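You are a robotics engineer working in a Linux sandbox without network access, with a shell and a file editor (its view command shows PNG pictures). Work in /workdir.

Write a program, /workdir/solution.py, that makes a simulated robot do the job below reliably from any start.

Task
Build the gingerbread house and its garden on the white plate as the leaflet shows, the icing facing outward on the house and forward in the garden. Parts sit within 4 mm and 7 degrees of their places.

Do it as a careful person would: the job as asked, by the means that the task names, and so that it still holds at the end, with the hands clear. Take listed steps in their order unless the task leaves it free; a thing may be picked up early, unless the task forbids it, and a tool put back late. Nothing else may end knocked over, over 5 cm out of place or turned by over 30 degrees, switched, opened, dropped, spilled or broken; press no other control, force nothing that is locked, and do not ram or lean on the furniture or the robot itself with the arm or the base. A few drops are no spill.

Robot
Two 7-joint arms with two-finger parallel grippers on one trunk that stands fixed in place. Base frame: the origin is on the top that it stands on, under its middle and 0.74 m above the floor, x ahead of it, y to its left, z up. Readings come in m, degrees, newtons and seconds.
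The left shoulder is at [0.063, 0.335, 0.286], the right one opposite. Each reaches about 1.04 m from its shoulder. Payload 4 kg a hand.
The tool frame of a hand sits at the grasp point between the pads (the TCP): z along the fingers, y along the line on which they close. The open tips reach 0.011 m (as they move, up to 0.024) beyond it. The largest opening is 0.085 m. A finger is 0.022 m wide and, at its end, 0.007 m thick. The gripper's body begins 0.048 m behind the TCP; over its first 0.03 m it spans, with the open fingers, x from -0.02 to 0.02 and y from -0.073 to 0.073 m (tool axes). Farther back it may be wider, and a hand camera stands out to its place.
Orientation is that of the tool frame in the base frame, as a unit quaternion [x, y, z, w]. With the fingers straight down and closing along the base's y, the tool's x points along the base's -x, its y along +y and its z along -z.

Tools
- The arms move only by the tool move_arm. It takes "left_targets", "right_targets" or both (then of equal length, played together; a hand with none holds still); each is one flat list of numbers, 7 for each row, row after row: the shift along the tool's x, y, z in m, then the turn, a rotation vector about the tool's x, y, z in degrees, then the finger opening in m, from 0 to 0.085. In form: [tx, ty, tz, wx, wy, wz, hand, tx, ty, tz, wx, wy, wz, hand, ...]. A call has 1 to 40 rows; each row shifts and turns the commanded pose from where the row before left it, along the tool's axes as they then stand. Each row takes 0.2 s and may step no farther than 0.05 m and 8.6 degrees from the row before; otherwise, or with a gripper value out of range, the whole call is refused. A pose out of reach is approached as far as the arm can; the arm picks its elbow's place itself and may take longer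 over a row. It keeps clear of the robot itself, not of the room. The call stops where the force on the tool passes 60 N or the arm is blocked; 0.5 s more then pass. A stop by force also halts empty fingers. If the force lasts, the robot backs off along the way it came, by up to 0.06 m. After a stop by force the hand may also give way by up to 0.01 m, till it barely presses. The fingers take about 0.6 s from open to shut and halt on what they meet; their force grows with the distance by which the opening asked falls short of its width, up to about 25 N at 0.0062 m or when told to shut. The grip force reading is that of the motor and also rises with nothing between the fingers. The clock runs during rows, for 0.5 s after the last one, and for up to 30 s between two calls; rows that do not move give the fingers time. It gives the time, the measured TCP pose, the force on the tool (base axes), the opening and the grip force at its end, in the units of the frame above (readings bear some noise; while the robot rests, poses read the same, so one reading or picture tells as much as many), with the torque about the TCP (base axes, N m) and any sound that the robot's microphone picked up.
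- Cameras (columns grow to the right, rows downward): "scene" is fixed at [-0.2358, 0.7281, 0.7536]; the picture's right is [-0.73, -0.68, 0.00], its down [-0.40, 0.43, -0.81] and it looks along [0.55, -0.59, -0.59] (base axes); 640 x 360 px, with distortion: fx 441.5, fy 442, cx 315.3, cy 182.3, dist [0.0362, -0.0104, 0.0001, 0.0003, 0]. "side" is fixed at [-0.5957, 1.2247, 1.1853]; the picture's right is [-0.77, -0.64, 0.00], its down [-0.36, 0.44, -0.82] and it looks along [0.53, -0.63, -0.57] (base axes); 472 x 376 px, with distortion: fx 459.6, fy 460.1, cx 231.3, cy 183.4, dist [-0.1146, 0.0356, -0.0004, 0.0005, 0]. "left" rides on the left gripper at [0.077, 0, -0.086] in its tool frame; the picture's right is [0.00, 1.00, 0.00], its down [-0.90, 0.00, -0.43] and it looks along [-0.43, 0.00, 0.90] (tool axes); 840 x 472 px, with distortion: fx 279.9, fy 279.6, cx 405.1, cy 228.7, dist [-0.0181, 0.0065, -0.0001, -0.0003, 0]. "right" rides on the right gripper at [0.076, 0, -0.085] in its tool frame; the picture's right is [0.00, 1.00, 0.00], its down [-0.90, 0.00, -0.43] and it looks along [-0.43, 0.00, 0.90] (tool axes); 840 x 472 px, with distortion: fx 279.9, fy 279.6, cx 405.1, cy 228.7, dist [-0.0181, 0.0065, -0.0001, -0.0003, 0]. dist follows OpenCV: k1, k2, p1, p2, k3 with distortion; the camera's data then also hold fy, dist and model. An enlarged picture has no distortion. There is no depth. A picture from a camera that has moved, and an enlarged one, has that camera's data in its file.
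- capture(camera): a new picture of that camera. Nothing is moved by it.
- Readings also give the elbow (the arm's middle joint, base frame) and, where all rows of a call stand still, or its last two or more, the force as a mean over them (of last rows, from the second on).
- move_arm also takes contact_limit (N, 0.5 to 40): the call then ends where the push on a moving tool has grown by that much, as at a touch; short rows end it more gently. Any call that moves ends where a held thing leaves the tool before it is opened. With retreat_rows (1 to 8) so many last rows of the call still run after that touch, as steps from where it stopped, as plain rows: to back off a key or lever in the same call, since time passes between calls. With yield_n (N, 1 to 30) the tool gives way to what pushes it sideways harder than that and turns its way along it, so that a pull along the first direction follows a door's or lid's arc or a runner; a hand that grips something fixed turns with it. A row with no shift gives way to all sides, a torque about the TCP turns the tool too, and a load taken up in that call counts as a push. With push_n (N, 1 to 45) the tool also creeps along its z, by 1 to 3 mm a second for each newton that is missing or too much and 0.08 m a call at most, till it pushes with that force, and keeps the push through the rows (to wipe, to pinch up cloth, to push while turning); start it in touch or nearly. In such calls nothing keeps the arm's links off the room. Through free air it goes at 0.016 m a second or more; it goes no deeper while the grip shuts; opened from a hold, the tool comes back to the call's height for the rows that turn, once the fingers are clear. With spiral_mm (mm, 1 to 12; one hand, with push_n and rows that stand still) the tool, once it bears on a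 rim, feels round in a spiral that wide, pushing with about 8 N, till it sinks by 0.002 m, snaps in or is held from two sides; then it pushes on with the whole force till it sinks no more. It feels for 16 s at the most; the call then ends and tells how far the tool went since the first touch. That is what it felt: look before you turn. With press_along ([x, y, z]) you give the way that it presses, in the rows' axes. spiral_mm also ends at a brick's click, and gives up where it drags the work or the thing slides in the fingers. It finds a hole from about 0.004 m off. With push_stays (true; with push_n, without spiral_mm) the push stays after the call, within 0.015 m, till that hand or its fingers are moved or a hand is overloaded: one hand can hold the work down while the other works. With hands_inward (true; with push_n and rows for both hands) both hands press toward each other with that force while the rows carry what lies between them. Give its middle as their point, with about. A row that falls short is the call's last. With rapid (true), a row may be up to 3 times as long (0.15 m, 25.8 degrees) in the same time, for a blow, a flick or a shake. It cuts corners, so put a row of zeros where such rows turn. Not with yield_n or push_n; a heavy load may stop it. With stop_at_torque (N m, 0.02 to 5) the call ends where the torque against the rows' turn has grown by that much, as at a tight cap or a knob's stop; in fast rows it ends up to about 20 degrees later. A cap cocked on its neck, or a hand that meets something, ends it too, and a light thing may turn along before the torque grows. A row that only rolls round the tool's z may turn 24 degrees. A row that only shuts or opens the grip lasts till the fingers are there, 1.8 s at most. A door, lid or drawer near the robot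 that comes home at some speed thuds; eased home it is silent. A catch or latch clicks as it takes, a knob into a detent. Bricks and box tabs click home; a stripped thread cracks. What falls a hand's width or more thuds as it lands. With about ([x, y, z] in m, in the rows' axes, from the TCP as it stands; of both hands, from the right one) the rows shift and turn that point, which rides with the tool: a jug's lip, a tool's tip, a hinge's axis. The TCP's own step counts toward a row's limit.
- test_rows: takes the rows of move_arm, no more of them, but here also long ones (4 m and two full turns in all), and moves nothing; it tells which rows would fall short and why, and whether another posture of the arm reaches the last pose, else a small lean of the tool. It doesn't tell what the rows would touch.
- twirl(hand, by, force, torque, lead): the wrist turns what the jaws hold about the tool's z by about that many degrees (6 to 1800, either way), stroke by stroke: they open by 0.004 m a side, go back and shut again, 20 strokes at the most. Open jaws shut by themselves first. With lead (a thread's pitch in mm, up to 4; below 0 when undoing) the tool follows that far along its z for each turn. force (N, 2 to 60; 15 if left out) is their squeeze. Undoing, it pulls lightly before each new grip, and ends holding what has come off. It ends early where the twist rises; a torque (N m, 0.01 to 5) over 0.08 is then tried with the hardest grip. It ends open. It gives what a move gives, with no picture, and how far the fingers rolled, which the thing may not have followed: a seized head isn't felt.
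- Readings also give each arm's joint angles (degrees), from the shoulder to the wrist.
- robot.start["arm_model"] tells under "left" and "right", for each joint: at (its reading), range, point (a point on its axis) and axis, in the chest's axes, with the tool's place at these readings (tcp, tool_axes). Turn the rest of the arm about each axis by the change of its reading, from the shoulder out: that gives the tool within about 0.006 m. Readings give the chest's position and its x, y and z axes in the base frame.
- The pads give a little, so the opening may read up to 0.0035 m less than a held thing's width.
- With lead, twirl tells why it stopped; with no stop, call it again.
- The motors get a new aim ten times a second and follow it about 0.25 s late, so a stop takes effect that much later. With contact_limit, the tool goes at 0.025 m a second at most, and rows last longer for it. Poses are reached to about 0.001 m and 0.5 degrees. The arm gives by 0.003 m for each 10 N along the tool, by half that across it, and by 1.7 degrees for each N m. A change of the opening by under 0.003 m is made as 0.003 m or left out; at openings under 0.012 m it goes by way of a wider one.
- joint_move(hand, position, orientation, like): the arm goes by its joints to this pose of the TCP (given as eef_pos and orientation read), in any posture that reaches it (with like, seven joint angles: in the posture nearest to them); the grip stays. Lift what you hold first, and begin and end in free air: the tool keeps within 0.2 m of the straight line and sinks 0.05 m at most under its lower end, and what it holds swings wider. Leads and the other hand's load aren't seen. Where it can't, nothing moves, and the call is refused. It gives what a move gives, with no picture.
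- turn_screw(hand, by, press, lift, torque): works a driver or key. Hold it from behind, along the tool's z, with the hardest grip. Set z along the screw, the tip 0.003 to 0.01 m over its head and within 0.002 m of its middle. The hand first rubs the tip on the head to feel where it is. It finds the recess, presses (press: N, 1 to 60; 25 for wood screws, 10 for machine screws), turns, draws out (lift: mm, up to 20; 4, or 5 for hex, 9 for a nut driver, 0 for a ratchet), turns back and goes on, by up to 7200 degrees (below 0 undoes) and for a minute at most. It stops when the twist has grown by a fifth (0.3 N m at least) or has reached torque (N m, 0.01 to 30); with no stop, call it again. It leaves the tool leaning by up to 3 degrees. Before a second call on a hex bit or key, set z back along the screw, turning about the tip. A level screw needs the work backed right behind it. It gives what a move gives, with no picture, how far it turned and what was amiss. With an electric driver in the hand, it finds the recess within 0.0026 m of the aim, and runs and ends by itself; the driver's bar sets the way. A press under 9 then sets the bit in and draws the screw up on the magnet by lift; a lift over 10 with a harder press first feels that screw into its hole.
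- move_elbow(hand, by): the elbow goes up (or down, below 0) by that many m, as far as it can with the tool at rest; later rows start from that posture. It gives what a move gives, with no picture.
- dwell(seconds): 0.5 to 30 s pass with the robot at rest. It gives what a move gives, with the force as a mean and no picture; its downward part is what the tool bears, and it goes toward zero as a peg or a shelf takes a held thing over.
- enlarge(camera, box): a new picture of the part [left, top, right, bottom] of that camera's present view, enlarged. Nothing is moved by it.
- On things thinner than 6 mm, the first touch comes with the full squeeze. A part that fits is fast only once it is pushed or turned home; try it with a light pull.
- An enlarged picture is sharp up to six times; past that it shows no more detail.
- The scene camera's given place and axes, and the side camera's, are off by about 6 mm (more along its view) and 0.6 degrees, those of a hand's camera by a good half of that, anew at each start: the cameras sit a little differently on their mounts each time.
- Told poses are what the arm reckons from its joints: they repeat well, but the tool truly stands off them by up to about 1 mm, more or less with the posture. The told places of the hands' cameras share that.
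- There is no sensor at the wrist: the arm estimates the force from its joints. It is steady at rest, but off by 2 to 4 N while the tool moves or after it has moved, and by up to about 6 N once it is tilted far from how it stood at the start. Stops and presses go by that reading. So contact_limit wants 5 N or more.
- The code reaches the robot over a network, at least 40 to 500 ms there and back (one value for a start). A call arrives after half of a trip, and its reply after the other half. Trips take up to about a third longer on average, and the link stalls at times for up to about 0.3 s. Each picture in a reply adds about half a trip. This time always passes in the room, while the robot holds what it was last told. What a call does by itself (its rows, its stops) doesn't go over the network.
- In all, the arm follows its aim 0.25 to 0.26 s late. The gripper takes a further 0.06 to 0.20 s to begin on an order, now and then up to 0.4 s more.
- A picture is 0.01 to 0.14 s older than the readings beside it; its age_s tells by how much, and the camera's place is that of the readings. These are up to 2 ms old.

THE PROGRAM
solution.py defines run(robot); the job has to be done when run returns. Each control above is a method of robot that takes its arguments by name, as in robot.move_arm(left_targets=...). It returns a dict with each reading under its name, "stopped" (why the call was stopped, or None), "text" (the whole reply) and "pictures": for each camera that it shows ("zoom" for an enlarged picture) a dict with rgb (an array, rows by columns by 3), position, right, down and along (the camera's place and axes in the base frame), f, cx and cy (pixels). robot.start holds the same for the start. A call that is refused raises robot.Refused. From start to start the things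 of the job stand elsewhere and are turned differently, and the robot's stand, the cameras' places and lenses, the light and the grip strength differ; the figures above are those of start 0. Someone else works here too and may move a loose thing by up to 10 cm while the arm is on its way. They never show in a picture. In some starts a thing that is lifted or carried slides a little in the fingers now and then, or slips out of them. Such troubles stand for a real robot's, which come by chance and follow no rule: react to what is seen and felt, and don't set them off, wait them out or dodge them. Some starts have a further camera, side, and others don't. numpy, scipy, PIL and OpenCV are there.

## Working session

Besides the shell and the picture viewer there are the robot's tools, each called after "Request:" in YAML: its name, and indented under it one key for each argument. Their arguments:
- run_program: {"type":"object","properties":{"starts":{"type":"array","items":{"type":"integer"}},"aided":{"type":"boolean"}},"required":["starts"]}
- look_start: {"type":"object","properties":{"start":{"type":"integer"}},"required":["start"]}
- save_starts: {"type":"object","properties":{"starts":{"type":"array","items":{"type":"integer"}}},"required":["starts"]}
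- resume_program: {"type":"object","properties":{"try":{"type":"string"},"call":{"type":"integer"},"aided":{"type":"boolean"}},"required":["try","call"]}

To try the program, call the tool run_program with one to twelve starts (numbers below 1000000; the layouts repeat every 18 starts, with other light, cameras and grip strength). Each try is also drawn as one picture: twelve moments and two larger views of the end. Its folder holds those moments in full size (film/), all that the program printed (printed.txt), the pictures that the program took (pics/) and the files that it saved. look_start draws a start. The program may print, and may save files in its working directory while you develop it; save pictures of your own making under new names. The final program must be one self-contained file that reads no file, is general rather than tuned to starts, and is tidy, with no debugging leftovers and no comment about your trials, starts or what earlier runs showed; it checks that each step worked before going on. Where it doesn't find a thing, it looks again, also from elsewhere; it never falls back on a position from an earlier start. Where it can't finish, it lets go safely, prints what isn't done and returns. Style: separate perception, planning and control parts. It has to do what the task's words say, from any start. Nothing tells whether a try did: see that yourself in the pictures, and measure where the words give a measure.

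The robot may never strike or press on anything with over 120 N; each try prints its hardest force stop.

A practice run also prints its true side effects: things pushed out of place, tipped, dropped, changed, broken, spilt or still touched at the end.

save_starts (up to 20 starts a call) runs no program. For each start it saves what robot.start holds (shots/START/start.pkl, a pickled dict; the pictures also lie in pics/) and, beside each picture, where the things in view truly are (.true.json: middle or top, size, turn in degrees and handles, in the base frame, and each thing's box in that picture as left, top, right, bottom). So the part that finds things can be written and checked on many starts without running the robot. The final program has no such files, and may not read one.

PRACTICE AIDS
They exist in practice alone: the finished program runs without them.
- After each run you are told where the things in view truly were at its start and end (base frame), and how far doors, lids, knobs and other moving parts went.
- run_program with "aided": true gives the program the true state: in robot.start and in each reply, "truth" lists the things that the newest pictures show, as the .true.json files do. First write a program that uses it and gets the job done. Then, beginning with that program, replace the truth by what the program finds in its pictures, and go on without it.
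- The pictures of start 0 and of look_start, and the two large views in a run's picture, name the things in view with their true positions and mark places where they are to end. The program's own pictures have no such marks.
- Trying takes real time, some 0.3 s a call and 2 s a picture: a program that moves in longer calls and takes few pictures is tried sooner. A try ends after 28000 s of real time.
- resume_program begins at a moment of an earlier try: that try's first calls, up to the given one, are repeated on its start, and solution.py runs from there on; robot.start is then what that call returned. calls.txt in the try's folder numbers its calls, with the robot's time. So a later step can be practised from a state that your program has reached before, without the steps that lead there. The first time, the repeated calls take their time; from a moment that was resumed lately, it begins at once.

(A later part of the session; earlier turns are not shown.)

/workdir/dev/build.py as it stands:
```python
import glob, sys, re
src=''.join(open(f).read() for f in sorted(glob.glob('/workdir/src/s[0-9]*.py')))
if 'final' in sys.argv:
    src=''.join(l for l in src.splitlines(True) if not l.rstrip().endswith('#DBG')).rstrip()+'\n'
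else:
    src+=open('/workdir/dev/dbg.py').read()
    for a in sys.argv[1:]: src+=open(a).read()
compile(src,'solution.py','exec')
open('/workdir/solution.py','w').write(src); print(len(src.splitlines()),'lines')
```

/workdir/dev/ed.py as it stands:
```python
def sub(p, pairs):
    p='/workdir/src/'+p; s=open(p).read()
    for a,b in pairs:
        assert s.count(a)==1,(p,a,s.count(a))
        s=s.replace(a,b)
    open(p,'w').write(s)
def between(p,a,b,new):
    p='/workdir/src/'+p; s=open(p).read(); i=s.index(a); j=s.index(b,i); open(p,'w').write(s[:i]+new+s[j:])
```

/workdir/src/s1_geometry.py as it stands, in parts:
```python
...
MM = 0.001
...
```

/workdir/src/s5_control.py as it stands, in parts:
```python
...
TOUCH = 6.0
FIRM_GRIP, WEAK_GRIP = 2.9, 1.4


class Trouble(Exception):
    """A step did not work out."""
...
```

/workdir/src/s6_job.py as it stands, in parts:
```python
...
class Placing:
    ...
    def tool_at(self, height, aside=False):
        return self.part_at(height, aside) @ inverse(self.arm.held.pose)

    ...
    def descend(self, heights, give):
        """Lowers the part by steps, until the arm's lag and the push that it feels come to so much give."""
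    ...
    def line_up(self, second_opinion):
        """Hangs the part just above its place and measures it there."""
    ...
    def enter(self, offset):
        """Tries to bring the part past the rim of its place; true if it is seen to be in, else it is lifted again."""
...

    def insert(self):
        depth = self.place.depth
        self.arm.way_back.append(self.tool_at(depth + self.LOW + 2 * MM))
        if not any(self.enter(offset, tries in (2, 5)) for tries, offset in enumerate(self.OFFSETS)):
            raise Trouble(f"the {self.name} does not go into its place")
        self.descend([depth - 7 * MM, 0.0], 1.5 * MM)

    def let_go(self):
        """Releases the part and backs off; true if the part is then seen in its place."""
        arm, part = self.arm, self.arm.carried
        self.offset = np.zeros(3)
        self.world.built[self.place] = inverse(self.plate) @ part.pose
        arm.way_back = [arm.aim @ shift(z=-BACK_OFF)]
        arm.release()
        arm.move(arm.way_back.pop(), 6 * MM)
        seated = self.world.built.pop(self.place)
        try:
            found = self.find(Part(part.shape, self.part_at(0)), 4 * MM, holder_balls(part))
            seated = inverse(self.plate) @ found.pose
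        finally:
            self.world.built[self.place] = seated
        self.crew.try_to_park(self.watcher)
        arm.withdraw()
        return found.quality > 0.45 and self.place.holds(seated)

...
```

```bash
cd /workdir/dev && python3 - <<'E'
from ed import *
between('s6_job.py','    def insert(self):','    def let_go(self):','''    def insert(self):
        depth = self.place.depth
        self.arm.way_back.append(self.tool_at(depth + self.LOW + 2 * MM))
        for tries, offset in enumerate(self.OFFSETS):
            self.line_up(second_opinion=tries in (2, 5))
            if self.enter(offset):
                return self.descend([depth - 7 * MM, 0.0], 2.2 * MM)
        raise Trouble(f"the {self.name} does not go into its place")

''')
sub('s5_control.py',[('FIRM_GRIP, WEAK_GRIP = 2.9, 1.4\n','FIRM_GRIP, WEAK_GRIP = 2.9, 1.4\nGIVE_PER_NEWTON = 0.35 * MM\n')])
E
cat dry.py | head -80; cat ../src/s4_planning.py
```

```text
import lib, sys
from lib import *
G=vars(lib)
SH={p.shape.name:p.shape for p in ALL_PLACES}
class Fake:
    class Refused(Exception): pass
    def __init__(s,k):
        s.start=load(f'/workdir/shots/{k}/start.pkl'); s.kin={a:Kinematics(s.start,a) for a in ('left','right')}
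        s.q={a:np.radians(s.start[a+'_joint angles']) for a in s.kin}; s.T={a:s.kin[a].tool for a in s.kin}; s.g={a:.085 for a in s.kin}; s.t=0; s.calls=0; s.pics=0
    def reply(s):
        r=dict(stopped=None,time=s.t,text=''); s.calls+=1
        for a in s.kin:
            r.update({a+'_eef_pos':s.T[a][:3,3],a+'_orientation':Rotation.from_matrix(s.T[a][:3,:3]).as_quat(),a+'_joint angles':np.degrees(s.q[a]),a+'_ft_force':[0,0,0],a+'_finger_gap':s.g[a],a+'_gripper_force':5})
        return r
    def joint_move(s,hand,position,orientation,like):
        q=np.radians(like); s.t+=np.degrees(np.abs(q-s.q[hand]).max())/20+1; s.q[hand]=q; s.T[hand]=make_pose(Rotation.from_quat(orientation).as_matrix(),position); return s.reply()
    def move_arm(s,left_targets=None,right_targets=None,**kw):
        a='left' if left_targets else 'right'; rows=np.reshape(left_targets or right_targets,(-1,7)); assert len(rows)<=40,len(rows)
        for r in rows: s.T[a]=s.T[a]@nudge(np.r_[r[:3],np.radians(r[3:6])]); s.g[a]=r[6]
        q,m=s.kin[a].solve(s.T[a][None]); 
        if m[0]<0: print('  !margin',a,m)
        s.q[a]=q[0]; s.t+=.2*len(rows)+.8; return s.reply()
    def enlarge(s,camera,box): s.pics+=1; return dict(pictures=dict(zoom=s.start['pictures'][camera]))
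class F:
    def __init__(s,p): s.pose=p; s.quality=1; s.in_sight=100; s.traces=[Edges(*[np.zeros(0)]*4,0)]
verbose='-v' in sys.argv
for k in [int(a) for a in sys.argv[1:] if a!='-v'] or range(18):
    plate,ps=load('/workdir/dev/parts.pkl')[k]; r=Fake(k); out=[]
    def log(*a):
        if verbose: print('%.0f'%r.t,*a)
        elif str(a[0]).startswith('=='): out.append(a[0].split()[1][:2]+a[0].split()[-3][0].upper()+a[0].split()[-1])
        elif a[0]=='  watcher': out.append('(%.0f,%.0f)'%(np.linalg.norm(a[2])*100,90-angle_between(a[2],UP)) if a[1] else '(NONE)')
        elif a[0] in('staging','TROUBLE','REOPEN','END'): out.append(' '.join(str(np.round(x,1)) if isinstance(x,float) else str(x) for x in a))
        elif a[0]=='cal' and a[2]<4: out.append('cal%s%d'%(a[1],a[2]))
    nop=lambda *a,**k:None
    def fp(views,spot,wanted,known):
        if len(views)<3: out.append('survey%d'%len(views))
        got=[(n,p) for n,p in ps if np.abs(p[:2,3]-spot[:2]).max()<.25]
        ps[:]=[x for x in ps if not any(x is g or x[1] is g[1] for g in got)]
        return [Part(SH[n],levelled(p,resting_poses(SH[n]))) for n,p in got]
    G.update(log=log,keep=nop,noted=nop,begin=nop,report_parts=nop,save_state=nop,step6=step_of,colour_maps=nop,
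        restore=nop,give_up=lambda s:True,find_clutter=lambda *a:NO_BALLS,find_plate=lambda v,s,b:F(plate),calibrate=lambda v,p:(np.eye(4),F(p)),find_parts=fp,identify=lambda p,v,o:p,fit=lambda s,g,*a,**k:F(g))
    G['print']=nop; t0=time.time(); run(r)
    print(k,' '.join(out),'| sim %.0f calls %d pics %d cpu %.0f'%(r.t,r.calls,r.pics,time.time()-t0),flush=True)
# ==================================================================================================
# Planning
# ==================================================================================================

FINGER_TIP = 24 * MM
WIDE_OPEN = 85 * MM
OPEN_BY = 9 * MM
BACK_OFF = 45 * MM
HEADROOM = 0.14
REST = np.radians([-35, 5, 0, 80, 0, 95, 0])
MAST = as_balls([(0, 0, 0.02), (0, 0, 0.08), (0, 0, 0.13)], 0.062)
MAST = join_balls([MAST, as_balls([(-0.45 * rise, 0, 0.14 + rise) for rise in span(0.03, 0.7, 0.04)], 0.04)])


# ---- The arms ----

def hand_balls(opening):
    """The gripper, its camera and the wrist, in the tool's frame."""
    half, tip = opening / MM / 2, FINGER_TIP / MM - 13 * (max(opening - 10 * MM, 0) / (75 * MM)) ** 2
    links = np.linspace((half + 14, tip - 40), (55 + half / 5, -62), 5).tolist() + [(46, -74), (32, -85)]
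    finger = [(x, half + 3.5, tip - back, 3.5) for x in (-7.8, -2.6, 2.6, 7.8) for back in (3.2, 9)]
    finger += [(x, half + 8, tip - back, 6) for x in (-5.5, 5.5) for back in (12, 20, 28, 35)]
    finger += [(x, y, z, 10) for x in (-8, 8) for y, z in links]
    body = [(0, 0, -72, 24), (0, 0, -105, 40), (0, 0, -135, 40), (-38, 0, -101, 26), (84, 0, -98, 27),
            (55, 0, -118, 24), (55, -18, -180, 34), (55, 18, -180, 34)]
    body += [(0, 0, z, 50) for z in (-180, -225, -270, -310)]
    return np.array(finger + [(x, -y, z, r) for x, y, z, r in finger] + body) * MM


class Kinematics:
    """One arm's joints, from the robot's own model of it. Joint angles are in radians here."""

    def __init__(self, start, side):
        model = start["arm_model"][side]
        chest = make_pose(np.array(start["chest axes"]).T, start["chest position"])
        self.zero, self.limits = np.radians(model["at"]), np.radians(model["range"])
        self.limits[3, 0] = np.radians(12)
        self.axes = unit(np.array(model["axis"]) @ chest[:3, :3].T)
        self.points = transform(chest, model["point"])
        self.tool = make_pose(Rotation.from_quat(start[side + "_orientation"]).as_matrix(), start[side + "_eef_pos"])
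        self.shoulder = self.points[1]
        self.upper_arm, self.forearm = (np.linalg.norm(self.points[i + 2] - self.points[i]) for i in (1, 3))
        self.wrist_to_tool = np.linalg.norm(self.tool[:3, 3] - self.points[5])
        self.column = as_balls([(*self.shoulder[:2], z) for z in span(0.0, self.shoulder[2], 0.05)], 0.056)

    def forward(self, joints):
        """Tool poses, and the joints' points and axes, for a stack of postures."""
        chain, points, axes = np.tile(np.eye(4), (len(joints), 1, 1)), [], []
        for point, axis, angles in zip(self.points, self.axes, (joints - self.zero).T):
            points.append(chain[:, :3, :3] @ point + chain[:, :3, 3])
            axes.append(chain[:, :3, :3] @ axis)
            link = np.tile(np.eye(4), (len(joints), 1, 1))
            link[:, :3, :3] = Rotation.from_rotvec(angles[:, None] * axis).as_matrix()
            link[:, :3, 3] = point - link[:, :3, :3] @ point
            chain = chain @ link
        return chain @ self.tool, np.stack(points, 1), np.stack(axes, 1)

    def solve(self, tools):
        """Elbow-up postures for a stack of tool poses, and their degrees to the nearest joint limit."""
        def angle_about(axis, first, second):
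            return np.arctan2(dot(np.cross(first, second), axis), dot(first, second))

        wrist = tools[:, :3, 3] - self.wrist_to_tool * tools[:, :3, 2]
        reach, a, b = wrist - self.shoulder, self.upper_arm, self.forearm
        far = np.clip(np.linalg.norm(reach, axis=1), 0.15, a + b - 0.004)
        joints = np.zeros((len(tools), 7))
        joints[:, 0] = np.sign(self.axes[0, 2]) * np.arctan2(reach[:, 1], reach[:, 0])
        joints[:, 1] = np.radians(angle_between(reach, UP)) - np.arccos((a * a + far * far - b * b) / (2 * a * far))
        joints[:, 3] = np.pi - np.arccos((a * a + b * b - far * far) / (2 * a * b))
        for _ in range(3):
            _, points, axes = self.forward(joints)
            rates = np.cross(axes[:, [0, 1, 3]], points[:, 5:6] - points[:, [0, 1, 3]])
            normal = rates @ rates.transpose(0, 2, 1) + 1e-5 * np.eye(3)
            step = np.linalg.solve(normal, rates @ (wrist - points[:, 5])[..., None])
            joints[:, [0, 1, 3]] += np.clip(step[..., 0], -0.4, 0.4)
        reached, points, axes = self.forward(joints)
        hinge = unit(np.cross(reached[:, :3, 2], tools[:, :3, 2]))
        joints[:, 4] = angle_about(axes[:, 4], axes[:, 5], hinge)
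        joints[:, 5] = angle_about(hinge, reached[:, :3, 2], tools[:, :3, 2])
        flipped = np.abs(joints[:, 4]) > np.radians(125)
        joints[flipped, 4] -= np.pi * np.sign(joints[flipped, 4])
        joints[flipped, 5] *= -1
        reached, _, axes = self.forward(joints)
        joints[:, 6] = angle_about(axes[:, 6], reached[:, :3, 0], tools[:, :3, 0])
        miss = np.linalg.norm(self.forward(joints)[0][:, :3, 3] - tools[:, :3, 3], axis=1)
        margin = np.degrees(np.minimum(joints - self.limits[:, 0], self.limits[:, 1] - joints).min(1))
        margin = np.minimum(margin, np.degrees(np.abs(joints[:, 5])) - 10)
        return joints, np.where(miss < 4 * MM, margin, -90.0)

    def body(self, joints, in_tool):
        """For a stack of postures, the balls that ride on the tool followed by those of the links."""
        tools, points, _ = self.forward(joints)
        shoulder, elbow, wrist = points[:, 1], points[:, 3], points[:, 5]
        links = np.concatenate([np.linspace(shoulder, elbow, 9)[2:], np.linspace(elbow, wrist, 7)[1:]])
        links = np.concatenate([links, np.full(links.shape[:2] + (1,), 0.055)], axis=2).transpose(1, 0, 2)
        return np.concatenate([move_balls(tools, in_tool), links], axis=1)


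# ---- What is in the way ----

class Obstacles:
    """What one arm has to keep clear of. Beyond the far edge of the work, unknown things may stand."""
    FAR = 40 * MM

    def __init__(self, balls, column, far_edge, floor=TRAY_FLOOR):
        fine = balls[:, 3] < 9 * MM
        self.fine, self.coarse = balls[fine], balls[~fine]
        self.column, self.far_edge, self.floor = column, far_edge, floor
        self.tree = cKDTree(self.fine[:, :3])

    def gap(self, bodies):
        """The least distance of each body in a stack from the known obstacles and from the trays."""
        def against(balls, others):
            these, those = balls[..., :3], others[:, :3]
            squares = dot(these, these)[..., None] - 2 * these @ those.T + dot(those, those)
            return (np.sqrt(np.maximum(squares, 0)) - others[:, 3] - balls[..., 3:]).min((1, 2))

        slim = bodies[0, :, 3] < 9 * MM
        over_floor = bodies[..., 2] - bodies[..., 3] - np.where(slim, self.floor, 25 * MM)
        distance, nearest = self.tree.query(bodies[..., :3], distance_upper_bound=0.07)
        to_fine = distance - np.r_[self.fine[:, 3], 0.0][nearest] - bodies[..., 3]
        on_hand = bodies[:, ~slim & (bodies[0, :, 3] < 0.054)]
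        gaps = [over_floor.min(1), to_fine.min(1), against(bodies, self.coarse), against(on_hand, self.column)]
        return np.minimum(np.min(gaps, axis=0), self.FAR)

    def height(self, bodies, near_floor=HEADROOM):
        """How far each body stays above anything that could stand unnoticed on the table."""
        beyond = bodies[..., 0] + bodies[..., 3] - self.far_edge
        floor = np.where(beyond > 0, HEADROOM + 0.15 * ramp(beyond, 0.08, 0.17), near_floor)
        return (bodies[..., 2] - bodies[..., 3] - floor).min(1)

    def room(self, bodies):
        """The clearance for free motion, which stays above the work."""
        return np.minimum(self.gap(bodies) - 20 * MM, self.height(bodies))


class World:
    """What is known of the table. Each arm keeps its own pose of the plate, as the two differ slightly."""

    def __init__(self, arms):
        self.arms, self.plates = arms, {}
        self.loose, self.built = [], {}
        self.clutter, self.vacant = NO_BALLS, []
        self.far_edge = 0.4
        self.failed = []

    def other(self, arm):
        return self.arms[1 - self.arms.index(arm)]

    def parts(self, arm, but=None):
        return [part for part in self.loose if part is not but] + parts_on(self.plates.get(arm), self.built)

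    def open_places(self):
        """The empty places of the first step of the leaflet that has any."""
        steps = ([place for place in step if place not in self.built] for step in LEAFLET)
        return next(filter(None, steps), [])

    def lacking(self):
        """The shapes that are still needed but are neither in a hand nor known to lie anywhere."""
        at_hand = [part for part in self.loose + [arm.held for arm in self.arms] if part and part.sure]
        needed = Counter(place.shape for place in ALL_PLACES if place not in self.built)
        return list(needed - Counter(part.shape for part in at_hand))

    def adopt(self, arm, part):
        """Notes a part that has been found: as built if it sits in a place of its own, else as loose."""
        pose = inverse(self.plates[arm]) @ part.pose
        for place in ALL_PLACES:
            if place.shape is part.shape and part.sure and place not in self.built and place.holds(pose):
                self.built[place] = pose
                return
        self.loose.append(part)

    def obstacles(self, arm, but=None, other_postures=None):
        """All that an arm must avoid but one part; the other arm counts in the given postures or as it stands."""
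        balls = [part.balls for part in self.parts(arm, but)]
        balls += [self.clutter, MAST, self.other(arm).balls(other_postures)]
        floor = min(TRAY_FLOOR, np.min(but.balls[:, 2] - but.balls[:, 3])) if but else TRAY_FLOOR
        return Obstacles(join_balls(balls), arm.kinematics.column, self.far_edge, floor)


def plan_routes(kinematics, start, goal, in_tool, obstacles):
    """Lists of postures that lead from start to goal through free air by straight joint motion, simplest first."""
    def room(first, last):
        steps = np.linspace(first, last, 2 + int(np.degrees(np.abs(last - first).max()) / 3))
        return obstacles.room(kinematics.body(steps, in_tool)).min()

    needed = min(room(start, start), room(goal, goal), 0.0) - 6 * MM
    ends = kinematics.forward(np.array([start, goal]))[0]
    lifts = [kinematics.solve(shifted(ends, rise * UP)) for rise in (0.06, 0.14)]
    first, last = ([[]] + [[joints[i]] for joints, margin in lifts if margin[i] > 2] for i in (0, 1))
    rests = [np.r_[base, REST[1:6], roll] for base in (REST[0], start[0], goal[0]) for roll in (start[6], goal[6])]
    for middle in [[]] + [[posture] for posture in rests]:
        routes = ([start, *before, *middle, *after, goal] for before, after in itertools.product(first, last))
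        free = (route for route in routes if all(room(a, b) >= needed for a, b in zip(route, route[1:])))
        yield from itertools.islice(free, 1)


# ---- Views ----

def camera_pose(eye, target, roll=0.0, squint=0.0):
    """A hand camera's pose that has the target in the part of its picture which the fingers leave free."""
    along = unit(target - eye)
    right = unit(np.cross(UP, along))
    level = make_pose(np.column_stack([right, np.cross(along, right), along]), eye)
    return level @ turn("z", roll) @ turn("y", squint) @ turn("x", -14)


def eyes_near(target, azimuth, elevation, distance):
    """Camera places about a wished-for one, each with the cost of its departure."""
    return [(target + (distance + farther) * direction(azimuth + turned, min(elevation + raised, 86)),
             abs(turned) / 15 + raised / 8 + farther / 0.05)
            for turned in (0, -15, 15, -30, 30, -50, 50) for raised in (0, 8, 16) for farther in (0, 0.05, 0.1)]


def sight_share(part, eye, blockers=NO_BALLS, backdrop=NO_BALLS):
    """The share of a part's lower silhouette that an eye can see, and tell from what is behind it."""
    contours = part.shape.contours(transform(inverse(part.pose), eye))
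    points = transform(part.pose, np.vstack([points for _, points, _ in contours]))
    points = points[points[:, 2] < part.balls[:, 2].min() + 35 * MM][::2]
    lost = np.maximum(hidden(points, eye, blockers), 0.7 * hidden(points, eye, backdrop, behind=0.3))
    return np.sum(1.0 - lost) / max(len(points), 20)


def eyes_beside(part, other_eye, blockers, backdrop):
    """Camera places that see a held part across another eye's line of sight."""
    foot = part.centre
    foot[2] = part.balls[:, 2].min() + 15 * MM
    other = unit((other_eye - foot) * [1, 1, 0])
    eyes = []
    for azimuth, elevation in itertools.product(range(0, 360, 15), (28, 38, 48, 58)):
        across = length(np.cross(other, direction(azimuth, 0)))
        if across > 0.55:
            way = direction(azimuth, elevation)
            share = sight_share(part, foot + 0.3 * way, blockers, backdrop)
            cost = 6 * (1 - across) + 8 * (1 - share) + elevation / 20
            eyes += [(foot + distance * way, cost + distance / 0.1) for distance in (0.26, 0.33, 0.4) if share > 0.25]
    return foot, eyes


def plan_views(arm, target, eyes, rolls, squints, obstacles):
    """The postures that give one of the views: best first, and last those to which the straight way is blocked."""
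    def free(postures):
        return obstacles.room(arm.kinematics.body(postures, arm.in_tool())) > 0 if len(postures) else []

    views = [(eye, roll, squint, cost + abs(squint) / 40)
             for (eye, cost), roll, squint in itertools.product(eyes, rolls, squints)]
    if not views:
        return
    tools = np.array([camera_pose(eye, target, roll, squint) for eye, roll, squint, _ in views]) @ inverse(arm.camera)
    joints, margin = arm.kinematics.solve(tools)
    costs = np.array([view[3] for view in views]) + np.degrees(np.abs(joints - arm.joints).max(1)) / 90
    joints, blocked = joints[margin > 5][np.argsort(costs[margin > 5])], []
    for batch in np.split(joints, range(40, len(joints), 40)):
        for posture in batch[free(batch)]:
            if free(np.linspace(arm.joints, posture, 8)[3:-1]).all():
                yield posture
            else:
                blocked.append(posture)
    yield from blocked


# ---- Grasps ----

@dataclass(frozen=True)
class Grip:
    """The opening that the fingers read on a thing, as a rule and at least."""
    width: float
    least: float


FACE_GRIP = Grip(6.9 * MM, 6.1 * MM)
KNOB_GRIP = Grip(17.0 * MM, 15.5 * MM)
HEAD_GRIP = Grip(20.8 * MM, 18.5 * MM)
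BALL_GRIP = Grip(23.5 * MM, 19.5 * MM)
STICK_GRIP = Grip(5.8 * MM, 4.5 * MM)
CANDY_GRIP = Grip(10.6 * MM, 9.0 * MM)
FACE_SPOTS = {WINDOW_GABLE: [(0, 103)], DOOR_GABLE: [(0, 103)], TREE: [(0, 65)], MAN: [(0, 61)],
              WALL: [(0, 54), (-16, 54), (16, 54)], FENCE: [(0, 30), (-14.4, 30), (14.4, 30)]}


@dataclass(eq=False)
class Grasp:
    """The tool's pose in a part's frame, and the spot between the pads in the tool's frame."""
    tool: np.ndarray
    spot: np.ndarray
    grip: Grip
    cost: float


def pinches(frame, tilt, grip, depth, cost=0.0, sideways=0.0):
    """Both ways to pinch a frame's origin along its y, coming down its z and tilted about that y."""
    for flip in (1, -1):
        spot = np.array([flip * sideways, 0.0, FINGER_TIP - depth])
        tool = frame @ turn("y", 180 + tilt) @ turn("z", 90 - 90 * flip) @ shift(*-spot)
        yield Grasp(tool, spot, grip, cost)


def low_corner_depth(reach, tilt):
    """How far past a spot the tips may go if their lowest corner is to reach so far below it."""
    return (reach - 11 * MM * abs(np.sin(np.radians(tilt)))) / np.cos(np.radians(tilt))


def grasps_of(part):
    """The grasps that suit a part's shape and come more or less from above."""
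    shape, grasps = part.shape, []
    for x, z in FACE_SPOTS.get(shape, []):
        for tilt in span(-55, 55, 5):
            grasps += pinches(shift(x * MM, 0, z * MM), tilt, FACE_GRIP, 9 * MM, abs(x) / 12)
    if shape is MAN:
        for tilt in span(-30, 30, 7.5):
            depth = min(6.5 * MM, low_corner_depth(9 * MM, tilt))
            grasps += pinches(shift(z=59.5 * MM) @ turn("z", 90), tilt, HEAD_GRIP, depth)
    if shape is ROOF:
        for azimuth, tilt in itertools.product(range(0, 180, 30), span(-40, 40, 10)):
            frame = shift(y=-SKIN - 9 * MM) @ turn("x", 90) @ turn("z", azimuth)
            grasps += pinches(frame, tilt, KNOB_GRIP, low_corner_depth(6.5 * MM, tilt), abs(tilt) / 20)
    if shape is CANDY:
        for roll, tilt in itertools.product(span(-45, 45, 15), span(-30, 30, 10)):
            grasps += pinches(turn("x", roll), tilt, CANDY_GRIP, low_corner_depth(3 * MM, tilt), abs(tilt) / 20)
    if shape in LOLLIPOPS and not part.lies:
        for azimuth, tilt in itertools.product(range(0, 360, 30), (0, 15, 25, 35)):
            grasps += pinches(shift(z=BALL_HEIGHT) @ turn("z", azimuth), tilt, BALL_GRIP, 6 * MM)
    elif shape in LOLLIPOPS:
        tilts = (35, 45, 55, 65, 82, 97, 112)
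        for azimuth, tilt, skew in itertools.product(range(0, 360, 15), tilts, span(-30, 30, 15)):
            frame, sideways = turn("z", azimuth) @ turn("y", tilt) @ turn("z", skew), 4 * MM * (tilt < 60)
            grasps += pinches(shift(z=BALL_HEIGHT) @ frame, 0, BALL_GRIP, 5 * MM, abs(skew) / 15, sideways)
            if tilt > 80 and skew == 0:
                grasps += pinches(shift(z=35 * MM) @ frame, 0, STICK_GRIP, 3 * MM, 3.0)
    rises = part.pose[2, :3] @ np.array([grasp.tool[:3, :3] for grasp in grasps])
    steepest = 0.4 if shape in LOLLIPOPS else 0.75
    return [grasp for grasp, (_, y, z) in zip(grasps, rises) if z < -0.55 and abs(y) < steepest]


def symmetries_of(shape):
    """The turns in a part's own frame that leave it looking the same."""
    if shape is ROOF:
        return [np.eye(4), turn("y", 180)]
    if shape is CANDY:
        return [turn("z", end) @ turn("x", roll) for end in (0, 180) for roll in span(-45, 45, 15)]
    if shape in LOLLIPOPS:
        return [turn("z", yaw) for yaw in range(0, 360, 15)]
    return [np.eye(4)]


# ---- Picking and placing ----

def aloft(tools, in_tool):
    """The tool poses raised until all that rides on the tool is above the work."""
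    balls = move_balls(tools, in_tool)
    lowest = (balls[..., 2] - balls[..., 3]).min(-1)
    return shifted(tools, np.maximum(HEADROOM + 15 * MM - lowest, 0.0)[..., None] * UP)


def station_costs(arm, shape, tools, grasps, way_out, obstacles):
    """What it costs to take or leave a part with each of the tool poses, and the postures with the part aloft.

    The cost is infinite where it can't be done.
    """
    hand = hand_balls(grasps[0].grip.width + OPEN_BY)
    backed, raised = tools @ shift(z=-BACK_OFF), shifted(tools, 30 * MM * way_out)
    raised_parts = raised @ inverse(np.array([grasp.tool for grasp in grasps]))
    bottoms = move_balls(raised_parts, shape.balls[::4])[..., 2].min(1)
    carried = shifted(raised, np.maximum(HEADROOM + 20 * MM - bottoms, 0.0)[:, None] * UP)
    stops = np.array([aloft(backed, hand), backed, tools, raised, aloft(carried, hand)])
    joints, margin = arm.kinematics.solve(stops.reshape(-1, 4, 4))
    joints, margin = joints.reshape(5, -1, 7), margin.reshape(5, -1).min(0)
    swing = np.degrees(np.abs(np.diff(joints, axis=0)).max((0, 2)))
    costs = np.full(len(tools), np.inf)
    able = np.flatnonzero((margin > 2.5) & (swing < 50))
    if len(able):
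        stages = [joints[2], (joints[1] + 3 * joints[2]) / 4, joints[1], joints[3], joints[0], joints[4]]
        bodies = [arm.kinematics.body(stage[able], hand) for stage in stages]
        gap = np.min([obstacles.gap(body) for body in bodies], axis=0)
        bulk = np.min([obstacles.gap(body[:, body[0, :, 3] > 15 * MM]) for body in bodies], axis=0)
        links = np.min([obstacles.gap(body[:, body[0, :, 3] > 9 * MM]) for body in bodies], axis=0)
        unknown = -np.minimum(obstacles.height(bodies[0], 0.0), 0.0)
        lean = angle_between(tools[able, :3, 2], -UP)
        cost = (lean / 25) ** 2 + 3 * ramp(gap, 6 * MM, MM) + 3 * ramp(links, 30 * MM, 3 * MM) + unknown / (15 * MM)
        cost += 4 * ramp(bulk, 10 * MM, 4 * MM) + 2 * ramp(margin[able], 10, 2)
        costs[able] = np.where((gap > MM) & (links > 4 * MM), cost, np.inf)
    return costs, joints[4]


@dataclass
class Transfer:
    """Which arm takes which part how to which place, and the part's pose there, in the place's frame."""
    arm: object
    part: Part
    grasp: Grasp
    place: Place
    goal: np.ndarray
    cost: float
    eyes_tried: list = field(default_factory=list)


def transfers_by(arm, part, grasps, place, frame, obstacles):
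    """The better ways for one arm to bring a part to a place with some grasps of one kind."""
    tools = part.pose @ np.array([grasp.tool for grasp in grasps])
    picks, lifted = station_costs(arm, part.shape, tools, grasps, part.way_out, obstacles)
    picks += [grasp.cost for grasp in grasps]
    pairs = [(i, place.pose @ symmetry) for i in np.argsort(picks)[:40] if np.isfinite(picks[i])
             for symmetry in symmetries_of(part.shape)]
    if not pairs:
        return
    chosen = [i for i, _ in pairs]
    tools = np.array([frame @ shifted(goal, place.drop * place.way_out) @ grasps[i].tool for i, goal in pairs])
    way_out = frame[:3, :3] @ place.way_out
    costs, arrived = station_costs(arm, part.shape, tools, [grasps[i] for i in chosen], way_out, obstacles)
    costs += picks[chosen] + np.degrees(np.abs(arrived - lifted[chosen]).max(1)) / 250
    for k in np.argsort(costs)[:8]:
        if np.isfinite(costs[k]):
            rise = (place.depth + 3 * MM) * UP
            eye, goal = transform(tools[k], arm.camera[:3, 3]) + rise, pairs[k][1]
            unseen = 1 - sight_share(Part(part.shape, shifted(frame @ goal, rise)), eye, obstacles.fine)
            yield Transfer(arm, part, grasps[chosen[k]], place, goal, costs[k] + 4 * unseen)


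def cost_of(transfer):
    return transfer.cost if transfer else 100.0


def plan_transfer(world, part, place, on_plate=True):
    """The best way for either arm to bring a part to a place, or None. Grasps that have failed cost more."""
    transfers, grasps = [], grasps_of(part)
    for grasp, failed in itertools.product(grasps, world.failed):
        if failed.part.shape is part.shape and np.abs(failed.grasp.tool - grasp.tool).max() < 0.2:
            grasp.cost += 1.5
    for arm, grip in itertools.product(world.arms, dict.fromkeys(grasp.grip for grasp in grasps)):
        frame, obstacles = world.plates[arm] if on_plate else np.eye(4), world.obstacles(arm, part, REST[None])
        alike = [grasp for grasp in grasps if grasp.grip is grip]
        transfers += transfers_by(arm, part, alike, place, frame, obstacles)
    return min(transfers, key=cost_of, default=None)


def plan_next(world, parts, places):
    """The easiest transfer of the best way to share out like parts among their places."""
    plans = {(part, place): plan_transfer(world, part, place) for part in parts for place in places}
    shares = [list(zip(some_parts, some_places)) for some_parts in itertools.permutations(parts)
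              for some_places in itertools.permutations(places)]
    best = min(shares, key=lambda share: sum(cost_of(plans[pair]) for pair in share))
    return min((plans[pair] for pair in best), key=cost_of)


def plan_from_lying(world, part, place):
    """A transfer of a lying lollipop to its place or, if that is too awkward, to a vacant spot where it is not."""
    direct = plan_transfer(world, part, place)
    if cost_of(direct) < 11:
        return direct
    lying = resting_poses(part.shape)[1]
    stages = [shift(*spot[:2]) @ turn("z", yaw) @ shift(x=-BALL_HEIGHT / 2) @ lying
              for spot in world.vacant for yaw in range(0, 360, 30)]
    costs = np.array([cost_of(plan_transfer(world, Part(part.shape, stage), place)) for stage in stages])
    log('staging', cost_of(direct), np.sort(costs)[:4])  #DBG
    for i in np.argsort(costs)[:6]:
        staging = plan_transfer(world, part, Place(part.shape, stages[i], UP, 0.0), on_plate=False)
        if staging and costs[i] + 3 < cost_of(direct):
            return staging
    return direct
```

```bash
cd /workdir && python3 dev/build.py && cd dev && timeout 500 python3 dry.py 3 && cat ../src/s3_perception.py
```

```text
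2100 lines
3 wiL1.0 (26,38) siR1.1 (26,38) siL3.6 (33,38) doL0.7 (26,38) roR4.2 (26,28) roR4.8 (26,28) caR7.4 (26,28) trR0.3 (26,38) trR0.4 (33,28) yeL0.9 (33,28) staging 15.7 [10.58 11.18 11.42 11.48] reL4.7 reL10.6 (33,38) feL2.9 (26,38) feL3.0 (33,28) giR1.3 (26,38) END [] | sim 1028 calls 487 pics 195 cpu 64
# ==================================================================================================
# Perception
# ==================================================================================================

GOOD_FIT = 0.5
TONE_STEPS = {"top to side": (3.0, -3.0, 1.2), "side to base": (-2.5, 2.5, 0.0)}


def leeway(x, y, z, roll, pitch, yaw):
    """How far a pose may be off, from millimetres and degrees."""
    return np.r_[np.array([x, y, z]) * MM, np.radians([roll, pitch, yaw])] + 1e-7


class View:
    """An undistorted picture with its camera's pose and the known bodies that block its sight."""

    def __init__(self, picture, correction=np.eye(4), blockers=NO_BALLS):
        u, _, v = np.linalg.svd(np.column_stack([picture["right"], picture["down"], picture["along"]]))
        self.told = make_pose(u @ v, picture["position"])
        self.pose = self.told @ correction
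        self.f, self.middle = picture["f"], np.array([picture["cx"], picture["cy"]])
        self.rgb = np.asarray(picture["rgb"], np.float32)
        self.blockers, self.biscuits = blockers, NO_BALLS
        self.maps = colour_maps(self.rgb)

    def among(self, parts, blockers=NO_BALLS):
        """This view with other things in it that may hide what is looked for, or be mistaken for it."""
        view = copy.copy(self)
        bodies = join_balls([blockers] + [part.balls for part in parts]) + [0, 0, 0, MM]
        view.blockers = join_balls([self.blockers, bodies])
        view.biscuits = join_balls([part.balls for part in parts if part.shape in (ROOF, *UPRIGHT_BISCUITS)])
        return view

    @property
    def eye(self):
        return self.pose[:3, 3]

    def project(self, points):
        local = transform(inverse(self.pose), points)
        return self.f * local[..., :2] / np.maximum(local[..., 2:], 1e-3) + self.middle

    def pixel_size(self, points):
        return np.maximum(dot(points - self.eye, self.pose[:3, 2]), 0.01) / self.f

    def sample(self, image, points):
        """The image's values at a table of points; not a number outside the picture."""
        pixels = self.project(points).astype(np.float32)
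        return cv2.remap(image, pixels, None, cv2.INTER_LINEAR, borderValue=(np.nan,) * 4)

    def shows(self, points):
        pixels = self.project(points)
        inside = np.all((pixels > 4) & (pixels < np.array(self.rgb.shape[1::-1]) - 5), axis=1)
        return inside & ~hidden(points, self.eye, self.blockers)


def colour_maps(rgb):
    """How much each pixel looks like each of the kit's colours, whatever the brightness."""
    smooth = cv2.GaussianBlur(rgb, (0, 0), 0.8)
    red, green, blue = np.moveaxis(np.log(np.maximum(smooth - 0.6 * np.percentile(smooth, 0.3), 0) + 6), 2, 0)
    a, b = red - green, green - blue
    maps = {
        "brown": ramp(a, 0.25, 0.4) * ramp(b, 0.1, 0.22) * ramp(b - a, 0.35, 0.2) * ramp(a - b, 0.7, 0.5),
        "red": ramp(a - b, 0.4, 0.7) * ramp(b, -0.35, -0.2),
        "yellow": ramp(b - a, 0.35, 0.6) * ramp(a, -0.15, 0.0),
        "green": ramp(-a, 0.3, 0.5) * ramp(b, 0.2, 0.4),
        "white": smooth.min(2),
        "tone": np.log(cv2.GaussianBlur(rgb, (0, 0), 1.5) + 10),
    }
    maps["biscuit"] = np.maximum(maps["brown"], maps["green"])
    pale = ramp(np.hypot(a, b), 0.3, 0.15)
    surroundings = cv2.medianBlur(maps["white"].astype(np.uint8), 41) + 1.0
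    maps["pale"] = (pale * ramp(maps["white"] / surroundings, 1.1, 1.3)).astype(np.float32)
    maps["striped"] = np.maximum(maps["red"], maps["pale"])
    maps["striped"] = cv2.morphologyEx(maps["striped"], cv2.MORPH_CLOSE, np.ones((3, 3)))
    filled = np.max([maps[name] for name in ("biscuit", "red", "yellow")], axis=0)
    maps["solid"] = cv2.morphologyEx(filled, cv2.MORPH_CLOSE, np.ones((5, 5)))
    return maps


# ---- Fitting a shape to the edges in pictures ----

@dataclass
class Edges:
    """Silhouette points of a shape in one view, and how far out along their normals the edges lie."""
    points: np.ndarray
    normals: np.ndarray
    offsets: np.ndarray
    pixel: np.ndarray
    expected: int

    def matches(self):
        return int(np.sum(np.abs(self.offsets) < 0.35 * MM + self.pixel))


def step_strength(view, colour, ladder):
    """For each rung of each ladder of points, how clearly the colour ends there."""
    def either_side(values):
        return (values[:, :-6] + values[:, 1:-5]) / 2, (values[:, 5:-1] + values[:, 6:]) / 2

    if colour == "stick":
        inner, outer = either_side(view.sample(view.maps["tone"], ladder))
        change = np.abs(inner - outer).max(2)
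        return 0.35 * np.sqrt(change / 0.06) * ramp(np.ptp(inner, axis=2), 0.35, 0.25)
    if colour in TONE_STEPS:
        inner, outer = either_side(view.sample(view.maps["tone"], ladder))
        return (inner - outer) @ TONE_STEPS[colour]
    inner, outer = either_side(view.sample(view.maps[colour], ladder))
    if colour == "white":
        return 1.6 * (inner - outer) / (np.fmax.reduce(inner, axis=1, keepdims=True) + 1)
    return inner - outer


def find_edges(view, colour, points, normals, reach):
    """Offsets along the normals at which the colour ends; not a number where it doesn't."""
    def ladder(steps):
        return points[:, None] + (steps * pixel[:, None])[..., None] * normals[:, None]

    pixel = view.pixel_size(points)
    rungs = int(np.clip(np.ceil(reach / np.median(pixel)), 2, 80))
    steps = np.arange(-rungs - 4, rungs + 5)
    strength = np.nan_to_num(step_strength(view, colour, ladder(steps)))
    best = np.argmax(strength - 0.3 * np.abs(steps[3:-3]) / rungs * strength.max(1, keepdims=True), axis=1)
    found = strength[np.arange(len(points)), best] > 0.35
    offsets = steps[3:-3][best].astype(float)
    for _ in range(2):
        rgb = view.sample(view.rgb, ladder(offsets[:, None] + np.arange(-4, 5)))
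        inner, outer = rgb[:, :2].mean(1, keepdims=True), rgb[:, -2:].mean(1, keepdims=True)
        share = dot(rgb[:, 2:-2] - outer, inner - outer) / (dot(inner - outer, inner - outer) + 1)
        offsets += np.nan_to_num(np.clip(share, 0, 1).sum(1) - 2.5)
    return np.where(found, offsets * pixel, np.nan)


def trace(view, shape, pose, reach):
    points, normals, offsets = [np.zeros((0, 3))], [np.zeros((0, 3))], [np.zeros(0)]
    for colour, local_points, local_normals in shape.contours(transform(inverse(pose), view.eye)):
        where, outward = transform(pose, local_points), local_normals @ pose[:3, :3].T
        seen = view.shows(where)
        if colour == "biscuit":
            seen &= ~hidden(where + MM * outward, view.eye, view.biscuits, behind=0.3)
        if seen.any():
            points.append(where[seen])
            normals.append(outward[seen])
            offsets.append(find_edges(view, colour, where[seen], outward[seen], reach))
    points, normals, offsets = map(np.concatenate, (points, normals, offsets))
    found = np.isfinite(offsets)
    return Edges(points[found], normals[found], offsets[found], view.pixel_size(points[found]), len(points))


def levers(edges, frame):
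    """How the edges move along their normals for a small step expressed in a frame."""
    axes = frame[:3, :3]
    return np.hstack([edges.normals @ axes, np.cross(edges.points - frame[:3, 3], edges.normals) @ axes])


def robust_step(traces, jacobians, so_far, spread, reach):
    """The step that best explains the offsets, given a prior; each view's edges may swell a little."""
    pixel = np.concatenate([edges.pixel for edges in traces])
    offsets = np.concatenate([edges.offsets for edges in traces]) / pixel
    swell = np.repeat(np.eye(len(traces)), [len(edges.pixel) for edges in traces], axis=0)
    design = np.hstack([np.vstack(jacobians) / pixel[:, None], swell])
    stiffness = np.r_[spread, np.full(len(traces), 0.2)] ** -2.0
    pull = -stiffness * np.r_[so_far, np.zeros(len(traces))]
    step = np.zeros(design.shape[1])
    for tolerance in (0.8, 0.5, 0.3, 0.2):
        scale = np.maximum(tolerance * reach / pixel, 0.6)
        weighted = design.T / (1 + ((offsets - design @ step) / scale) ** 2) ** 2
        step = np.linalg.solve(weighted @ design + np.diag(stiffness), weighted @ offsets + pull)
    return step[:len(spread)]


def narrowing(reach):
    return np.r_[reach, np.geomspace(reach, 0.8 * MM, 2 + int(np.log2(reach / (0.8 * MM)) * 1.3))]


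@dataclass
class Fit:
    pose: np.ndarray
    traces: list

    @property
    def in_sight(self):
        return sum(edges.expected for edges in self.traces)

    @property
    def quality(self):
        """The share of the silhouette in sight that lies on an edge."""
        return sum(edges.matches() for edges in self.traces) / max(self.in_sight, 20)


def fit(shape, guess, views, spread, reach, frame=None):
    """Fits a shape's pose to the views. The spread is about the frame: by default level, at its centre."""
    frame = shift(*transform(guess, shape.centre)) if frame is None else frame
    local, step = inverse(frame) @ guess, np.zeros(6)
    for window in narrowing(reach):
        traces = [trace(view, shape, frame @ nudge(step) @ local, window) for view in views]
        jacobians = [levers(edges, frame @ shift(*step[:3])) for edges in traces]
        step += robust_step(traces, jacobians, step, spread, window)
    return Fit(frame @ nudge(step) @ local, traces)


def best_of(fits):
    return max(fits, key=lambda found: found.quality)


def calibrate(views, plate):
    """The correction of a hand camera's mount and the plate's pose, from that camera's views of it."""
    arm_error = leeway(0.3, 0.3, 0.3, 0.05, 0.05, 0.05)
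    spread = np.r_[leeway(20, 20, 0.6, 0.05, 0.05, 10), leeway(4, 4, 5, 0.4, 0.4, 0.4)]
    spread = np.r_[spread, np.tile(arm_error, len(views))]
    step = np.zeros(len(spread))
    for window in np.r_[narrowing(8 * MM), 0.8 * MM]:
        pose = plate @ nudge(step)
        traces = [trace(view, PLATE, pose, window) for view in views]
        jacobians = [np.hstack([levers(edges, pose), np.kron(np.r_[1, own], -levers(edges, view.pose))])
                     for edges, view, own in zip(traces, views, np.eye(len(views)))]
        step += robust_step(traces, jacobians, step, spread, window)
        for view, own_error in zip(views, step[12:].reshape(-1, 6)):
            view.pose = view.told @ nudge(step[6:12] + own_error)
    return nudge(step[6:12]), Fit(plate @ nudge(step), traces)


# ---- Searching for things ----

def find_plate(view, around, built):
    """The plate's pose from its pattern of dark slots, within 0.4 m of a point and with what is built on it."""
    pitch = 2.5 * MM
    xs, ys = (middle + np.arange(-160, 161) * pitch for middle in around[:2])
    above = view.sample(view.maps["white"], grid(xs, ys, [PLATE_TOP]).reshape(len(xs), len(ys), 3))
    above = cv2.GaussianBlur(np.log(np.nan_to_num(above, nan=np.nanmedian(above)) + 20), (0, 0), 0.8)
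    inner, outer = (PLATE.rim[::2] + side * 3.5 * MM * PLATE.rim_normals[::2] for side in (-1, 1))
    peaks = []
    for yaw in range(0, 360, 3):
        kernel = np.zeros((141, 141), np.float32)
        for points, weight in ((inner, 1), (outer, -1)):
            cells = np.round(transform(turn("z", yaw), points) / pitch).astype(int) + 70
            np.add.at(kernel, (cells[:, 0], cells[:, 1]), weight)
        score = cv2.filter2D(above, -1, kernel, borderType=cv2.BORDER_REPLICATE)
        i, j = np.unravel_index(np.argmax(score), score.shape)
        peaks.append((score[i, j], shift(xs[i], ys[j], PLATE_TOP) @ turn("z", yaw)))
    guesses = [pose for _, pose in sorted(peaks, key=lambda peak: -peak[0])[:6]]
    found = best_of(fit(PLATE, guess, [view.among(parts_on(guess, built))], leeway(20, 20, 6, 0.5, 0.5, 5), 6 * MM)
                    for guess in guesses)
    return Fit(levelled(found.pose, [shift(z=PLATE_TOP)]), found.traces)


def register(view, plate, near):
    """The plate's pose as one view shows it, most exactly near a point; None if it is not there any more."""
    found = fit(PLATE, plate, [view], leeway(1.5, 1.5, 1, 0.15, 0.15, 0.4), 3 * MM, shift(*near[:2], PLATE_TOP))
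    log('   plate q %.2f n %d' % (found.quality, found.in_sight), step6(inverse(plate) @ found.pose))  #DBG
    _D['plate_trace'] = found.traces[0]  #DBG
    if found.in_sight < 30:
        return found.pose if found.quality > 0.8 else plate
    return found.pose if found.quality > 0.5 else None


def parts_on(plate, built):
    return [Part(place.shape, plate @ pose) for place, pose in built.items()]


def levelled(pose, rests):
    """The pose with the height and the lean of the resting pose that is most like it."""
    rest = min(rests, key=lambda rest: length(rest[2] - pose[2]) + 20 * abs(rest[2, 3] - pose[2, 3]))
    turned = pose[:3, :3] @ rest[:3, :3].T
    yaw = np.degrees(np.arctan2(turned[1, 0] - turned[0, 1], turned[0, 0] + turned[1, 1]))
    return make_pose(turn("z", yaw)[:3, :3] @ rest[:3, :3], np.r_[pose[:2, 3], rest[2, 3]])


class Hull:
    """Level slices of the space over the table, marked where all views show a colour."""
    PITCH, RISE, CELLS = 2 * MM, 3 * MM, 171
    SEEN_AS = {"biscuit": "solid", "stick": "pale"}

    def __init__(self, views, around):
        self.views, self.slices = views, {}
        self.xs, self.ys = (middle + np.arange(-self.CELLS, self.CELLS + 1) * self.PITCH for middle in around[:2])

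    def slice(self, colour, height):
        key = self.SEEN_AS.get(colour, colour), round(height / self.RISE)
        if key not in self.slices:
            points = grid(self.xs, self.ys, [key[1] * self.RISE]).reshape(len(self.xs), len(self.ys), 3)
            seen = np.array([view.sample(view.maps[key[0]], points) for view in self.views])
            least = np.sort(seen, axis=0)[:2]
            self.slices[key] = np.nan_to_num(0.75 * least[0] + 0.25 * least[1])
        return self.slices[key]

    def candidates(self, shape, rest, count):
        """The poses, each a resting pose turned and shifted over the table, that suit the slices best."""
        probes = probes_of(shape, rest)
        anchor = probes[0][1]
        marked = self.slice(probes[0][0], anchor[2]) > 0.6
        cells = np.argwhere(marked[46:-46, 46:-46]) + 46
        yaws = np.arange(0, 360 if shape in LOLLIPOPS or shape.foot and rest[2, 2] < 0.5 else 180, 5)
        turns = np.array([turn("z", yaw)[:2, :2] for yaw in yaws])
        score = np.zeros((len(cells), len(yaws)), np.float32)
        for colour, point, weight in probes:
            offset = np.round(turns @ (point - anchor)[:2] / self.PITCH).astype(int)
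            score += weight * self.slice(colour, point[2])[cells[:, :1] + offset[:, 0], cells[:, 1:] + offset[:, 1]]
        poses = []
        while len(poses) < count and score.size and score.max() > 0.35:
            i, j = np.unravel_index(np.argmax(score), score.shape)
            where = shift(self.xs[cells[i, 0]], self.ys[cells[i, 1]])
            poses.append(where @ turn("z", yaws[j]) @ shift(-anchor[0], -anchor[1]) @ rest)
            score[np.linalg.norm(cells - cells[i], axis=1) * self.PITCH < 22 * MM] = 0
        return poses


def probes_of(shape, rest):
    """Weighted points that should, or should not, show a colour; the first is the most central."""
    probes = []
    floor = TRAY_FLOOR + HOLDER_HEIGHT if rest[2, 2] > 0.9 else -1.0
    around = np.array([direction(azimuth, 0) for azimuth in range(0, 360, 45)])
    for solid in shape.solids:
        balls = move_balls(rest, solid.balls())
        balls = balls[balls[:, 2] > floor]
        inner = balls[np.argsort(np.linalg.norm(balls[:, :3] - balls[:, :3].mean(0), axis=1)), :3]
        outer = (inner[:, None] + (balls[0, 3] + 6 * MM) * around).reshape(-1, 3)
        outer = outer[cKDTree(inner).query(outer)[0] > balls[0, 3] + 5 * MM]
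        for points, weight in ((inner, 1.0), (outer, -0.7)):
            points = points[np.linspace(0, len(points) - 1, min(len(points), 50)).astype(int)]
            probes += [(solid.colour, point, weight / len(points) / len(shape.solids)) for point in points]
    return probes


def resting_poses(shape):
    """The ways in which a part stands or lies on its tray."""
    on_tray = shift(z=TRAY_FLOOR)
    if shape is ROOF:
        return [on_tray @ shift(z=SKIN) @ turn("x", -90)]
    if shape is CANDY:
        return [shift(z=21 * MM)]
    if shape in LOLLIPOPS:
        return [on_tray, on_tray @ shift(z=2.7 * MM) @ turn("y", 81.5)]
    return [on_tray]


def holder_balls(part):
    """The holder or the slot that an upright part stands in."""
    if part.lies or part.shape in (ROOF, CANDY):
        return NO_BALLS
    end, side = part.shape.foot + 1.5 * MM, 4.5 * MM
    points = grid(span(-end, end, 4 * MM), [-side, side], [3 * MM, HOLDER_HEIGHT - 3 * MM])
    return move_balls(part.pose, as_balls(points, 3 * MM))


def refit(part, views, others, reach=6 * MM, spread=leeway(8, 8, 0.1, 0.15, 0.15, 8)):
    """Fits a part that is at rest near its known pose."""
    return fit(part.shape, part.pose, [view.among(others, holder_balls(part)) for view in views], spread, reach)


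def refit_built(place, pose, plate, views, others):
    """Fits a part that was last seen at a pose on the plate. That it has not moved gets the benefit of the doubt."""
    unmoved = refit(Part(place.shape, plate @ pose), views, others, 1.5 * MM, leeway(0.5, 0.5, 0.3, 0.5, 0.5, 0.5))
    if unmoved.quality > 0.8:
        return unmoved
    moved = best_of(refit(Part(place.shape, plate @ guess), views, others, 4 * MM, leeway(3, 3, 3, 3, 3, 3))
                    for guess in (pose, place.pose))
    return moved if moved.quality > unmoved.quality + 0.15 else unmoved


def face_colours(part, views, others, side):
    """The shares of a biscuit's face that are decorated, red and yellow; None if no view shows it well."""
    points = transform(part.pose, part.shape.solids[0].face(3.5 * MM, 1.5 * MM) + [0, side * SKIN, 0])
    samples = []
    for view in views:
        seen = view.among(others, holder_balls(part) + [0, 0, 0, MM]).shows(points)
        if seen.mean() > 0.45 and angle_between(view.eye - part.centre, side * part.pose[:3, 1]) < 72:
            white, red, yellow, green = (view.sample(view.maps[name], points[None, seen])
                                         for name in ("white", "red", "yellow", "green"))
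            iced = (white > 1.35 * np.percentile(white, 30) + 12) | (np.max([red, yellow, green], axis=0) > 0.6)
            samples.append([iced.mean(), np.mean(red > 0.6), np.mean(yellow > 0.6)])
    return np.mean(samples, axis=0) if samples else None


def identify(part, views, others):
    """Turns a biscuit's frame so that its icing is toward -y and tells the gables apart, if the views allow."""
    if part.shape not in UPRIGHT_BISCUITS:
        return part
    front, back = (face_colours(part, views, others, side) for side in (-1, 1))
    iced = [0.05 if face is None else face[0] for face in (front, back)]
    if abs(iced[0] - iced[1]) < 0.035:
        return None
    pose, face = (part.pose, front) if iced[0] > iced[1] else (part.pose @ turn("z", 180), back)
    if part.shape not in (WINDOW_GABLE, DOOR_GABLE):
        return Part(part.shape, pose)
    if face is None or abs(face[1] - face[2]) < 0.015:
        return None
    return Part(DOOR_GABLE if face[1] > face[2] else WINDOW_GABLE, pose)


def has_stripes(part, views):
    """Whether a candy stick shows both red and white in every view that it is in."""
    axis = part.balls[None, :, :3]
    shares = [[np.mean(view.sample(view.maps[name], axis) > 0.4) for name in ("red", "pale")]
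              for view in views if view.shows(axis[0]).all()]
    return bool(shares) and np.min(np.median(shares, axis=0)) > 0.12


def find_parts(views, around, wanted, known=()):
    """The parts of the wanted shapes that the views show, apart from those already known."""
    hull, proposals, parts = Hull(views, around), [], []
    for shape in dict.fromkeys(WINDOW_GABLE if shape is DOOR_GABLE else shape for shape in wanted):
        for rest in resting_poses(shape):
            proposals += [(shape, refit(Part(shape, pose), views, [], spread=leeway(8, 8, 1.2, 0.7, 0.7, 8)))
                          for pose in hull.candidates(shape, rest, 6)]
    for shape, alone in sorted(proposals, key=lambda proposal: -proposal[1].quality):
        part, others = Part(shape, levelled(alone.pose, resting_poses(shape))), [*known, *parts]
        if alone.quality > 0.3 and not any(overlap(part, other) for other in others):
            found = refit(part, views, others, 3 * MM)
            part.pose = found.pose
            part.quality = found.quality  #DBG
            if found.quality > GOOD_FIT and found.in_sight > alone.in_sight / 2:
                parts += [part] * bool(shape is not CANDY or has_stripes(part, views))
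    return parts


def overlap(part, other):
    return np.mean(cKDTree(other.balls[:, :3]).query(part.balls[:, :3])[0] < 5 * MM) > 0.15


def find_clutter(views, part, others):
    """Holders and rests near a part that lies on a tray: all that every view shows in a colour unlike the floor's."""
    x, y, _ = part.centre
    points = grid(span(x - 0.07, x + 0.07, 2 * MM), span(y - 0.07, y + 0.07, 2 * MM), [TRAY_FLOOR + 10 * MM])
    own, unlike = part.balls + [0, 0, 0, 2 * MM], []
    for view in views:
        tones = view.sample(view.maps["tone"], points[None])[0]
        tones[~view.among(others).shows(points) | hidden(points, view.eye, own, behind=0.03)] = np.nan
        tints = tones - tones.mean(1, keepdims=True)
        unlike.append(np.ptp(tints - np.nanmedian(tints, axis=0), axis=1))
    marked = (np.fmin.reduce(unlike) > 0.13) & (np.isfinite(unlike).sum(0) > 1)
    return as_balls(points[marked] + 2 * MM * UP, 2.5 * MM)
```

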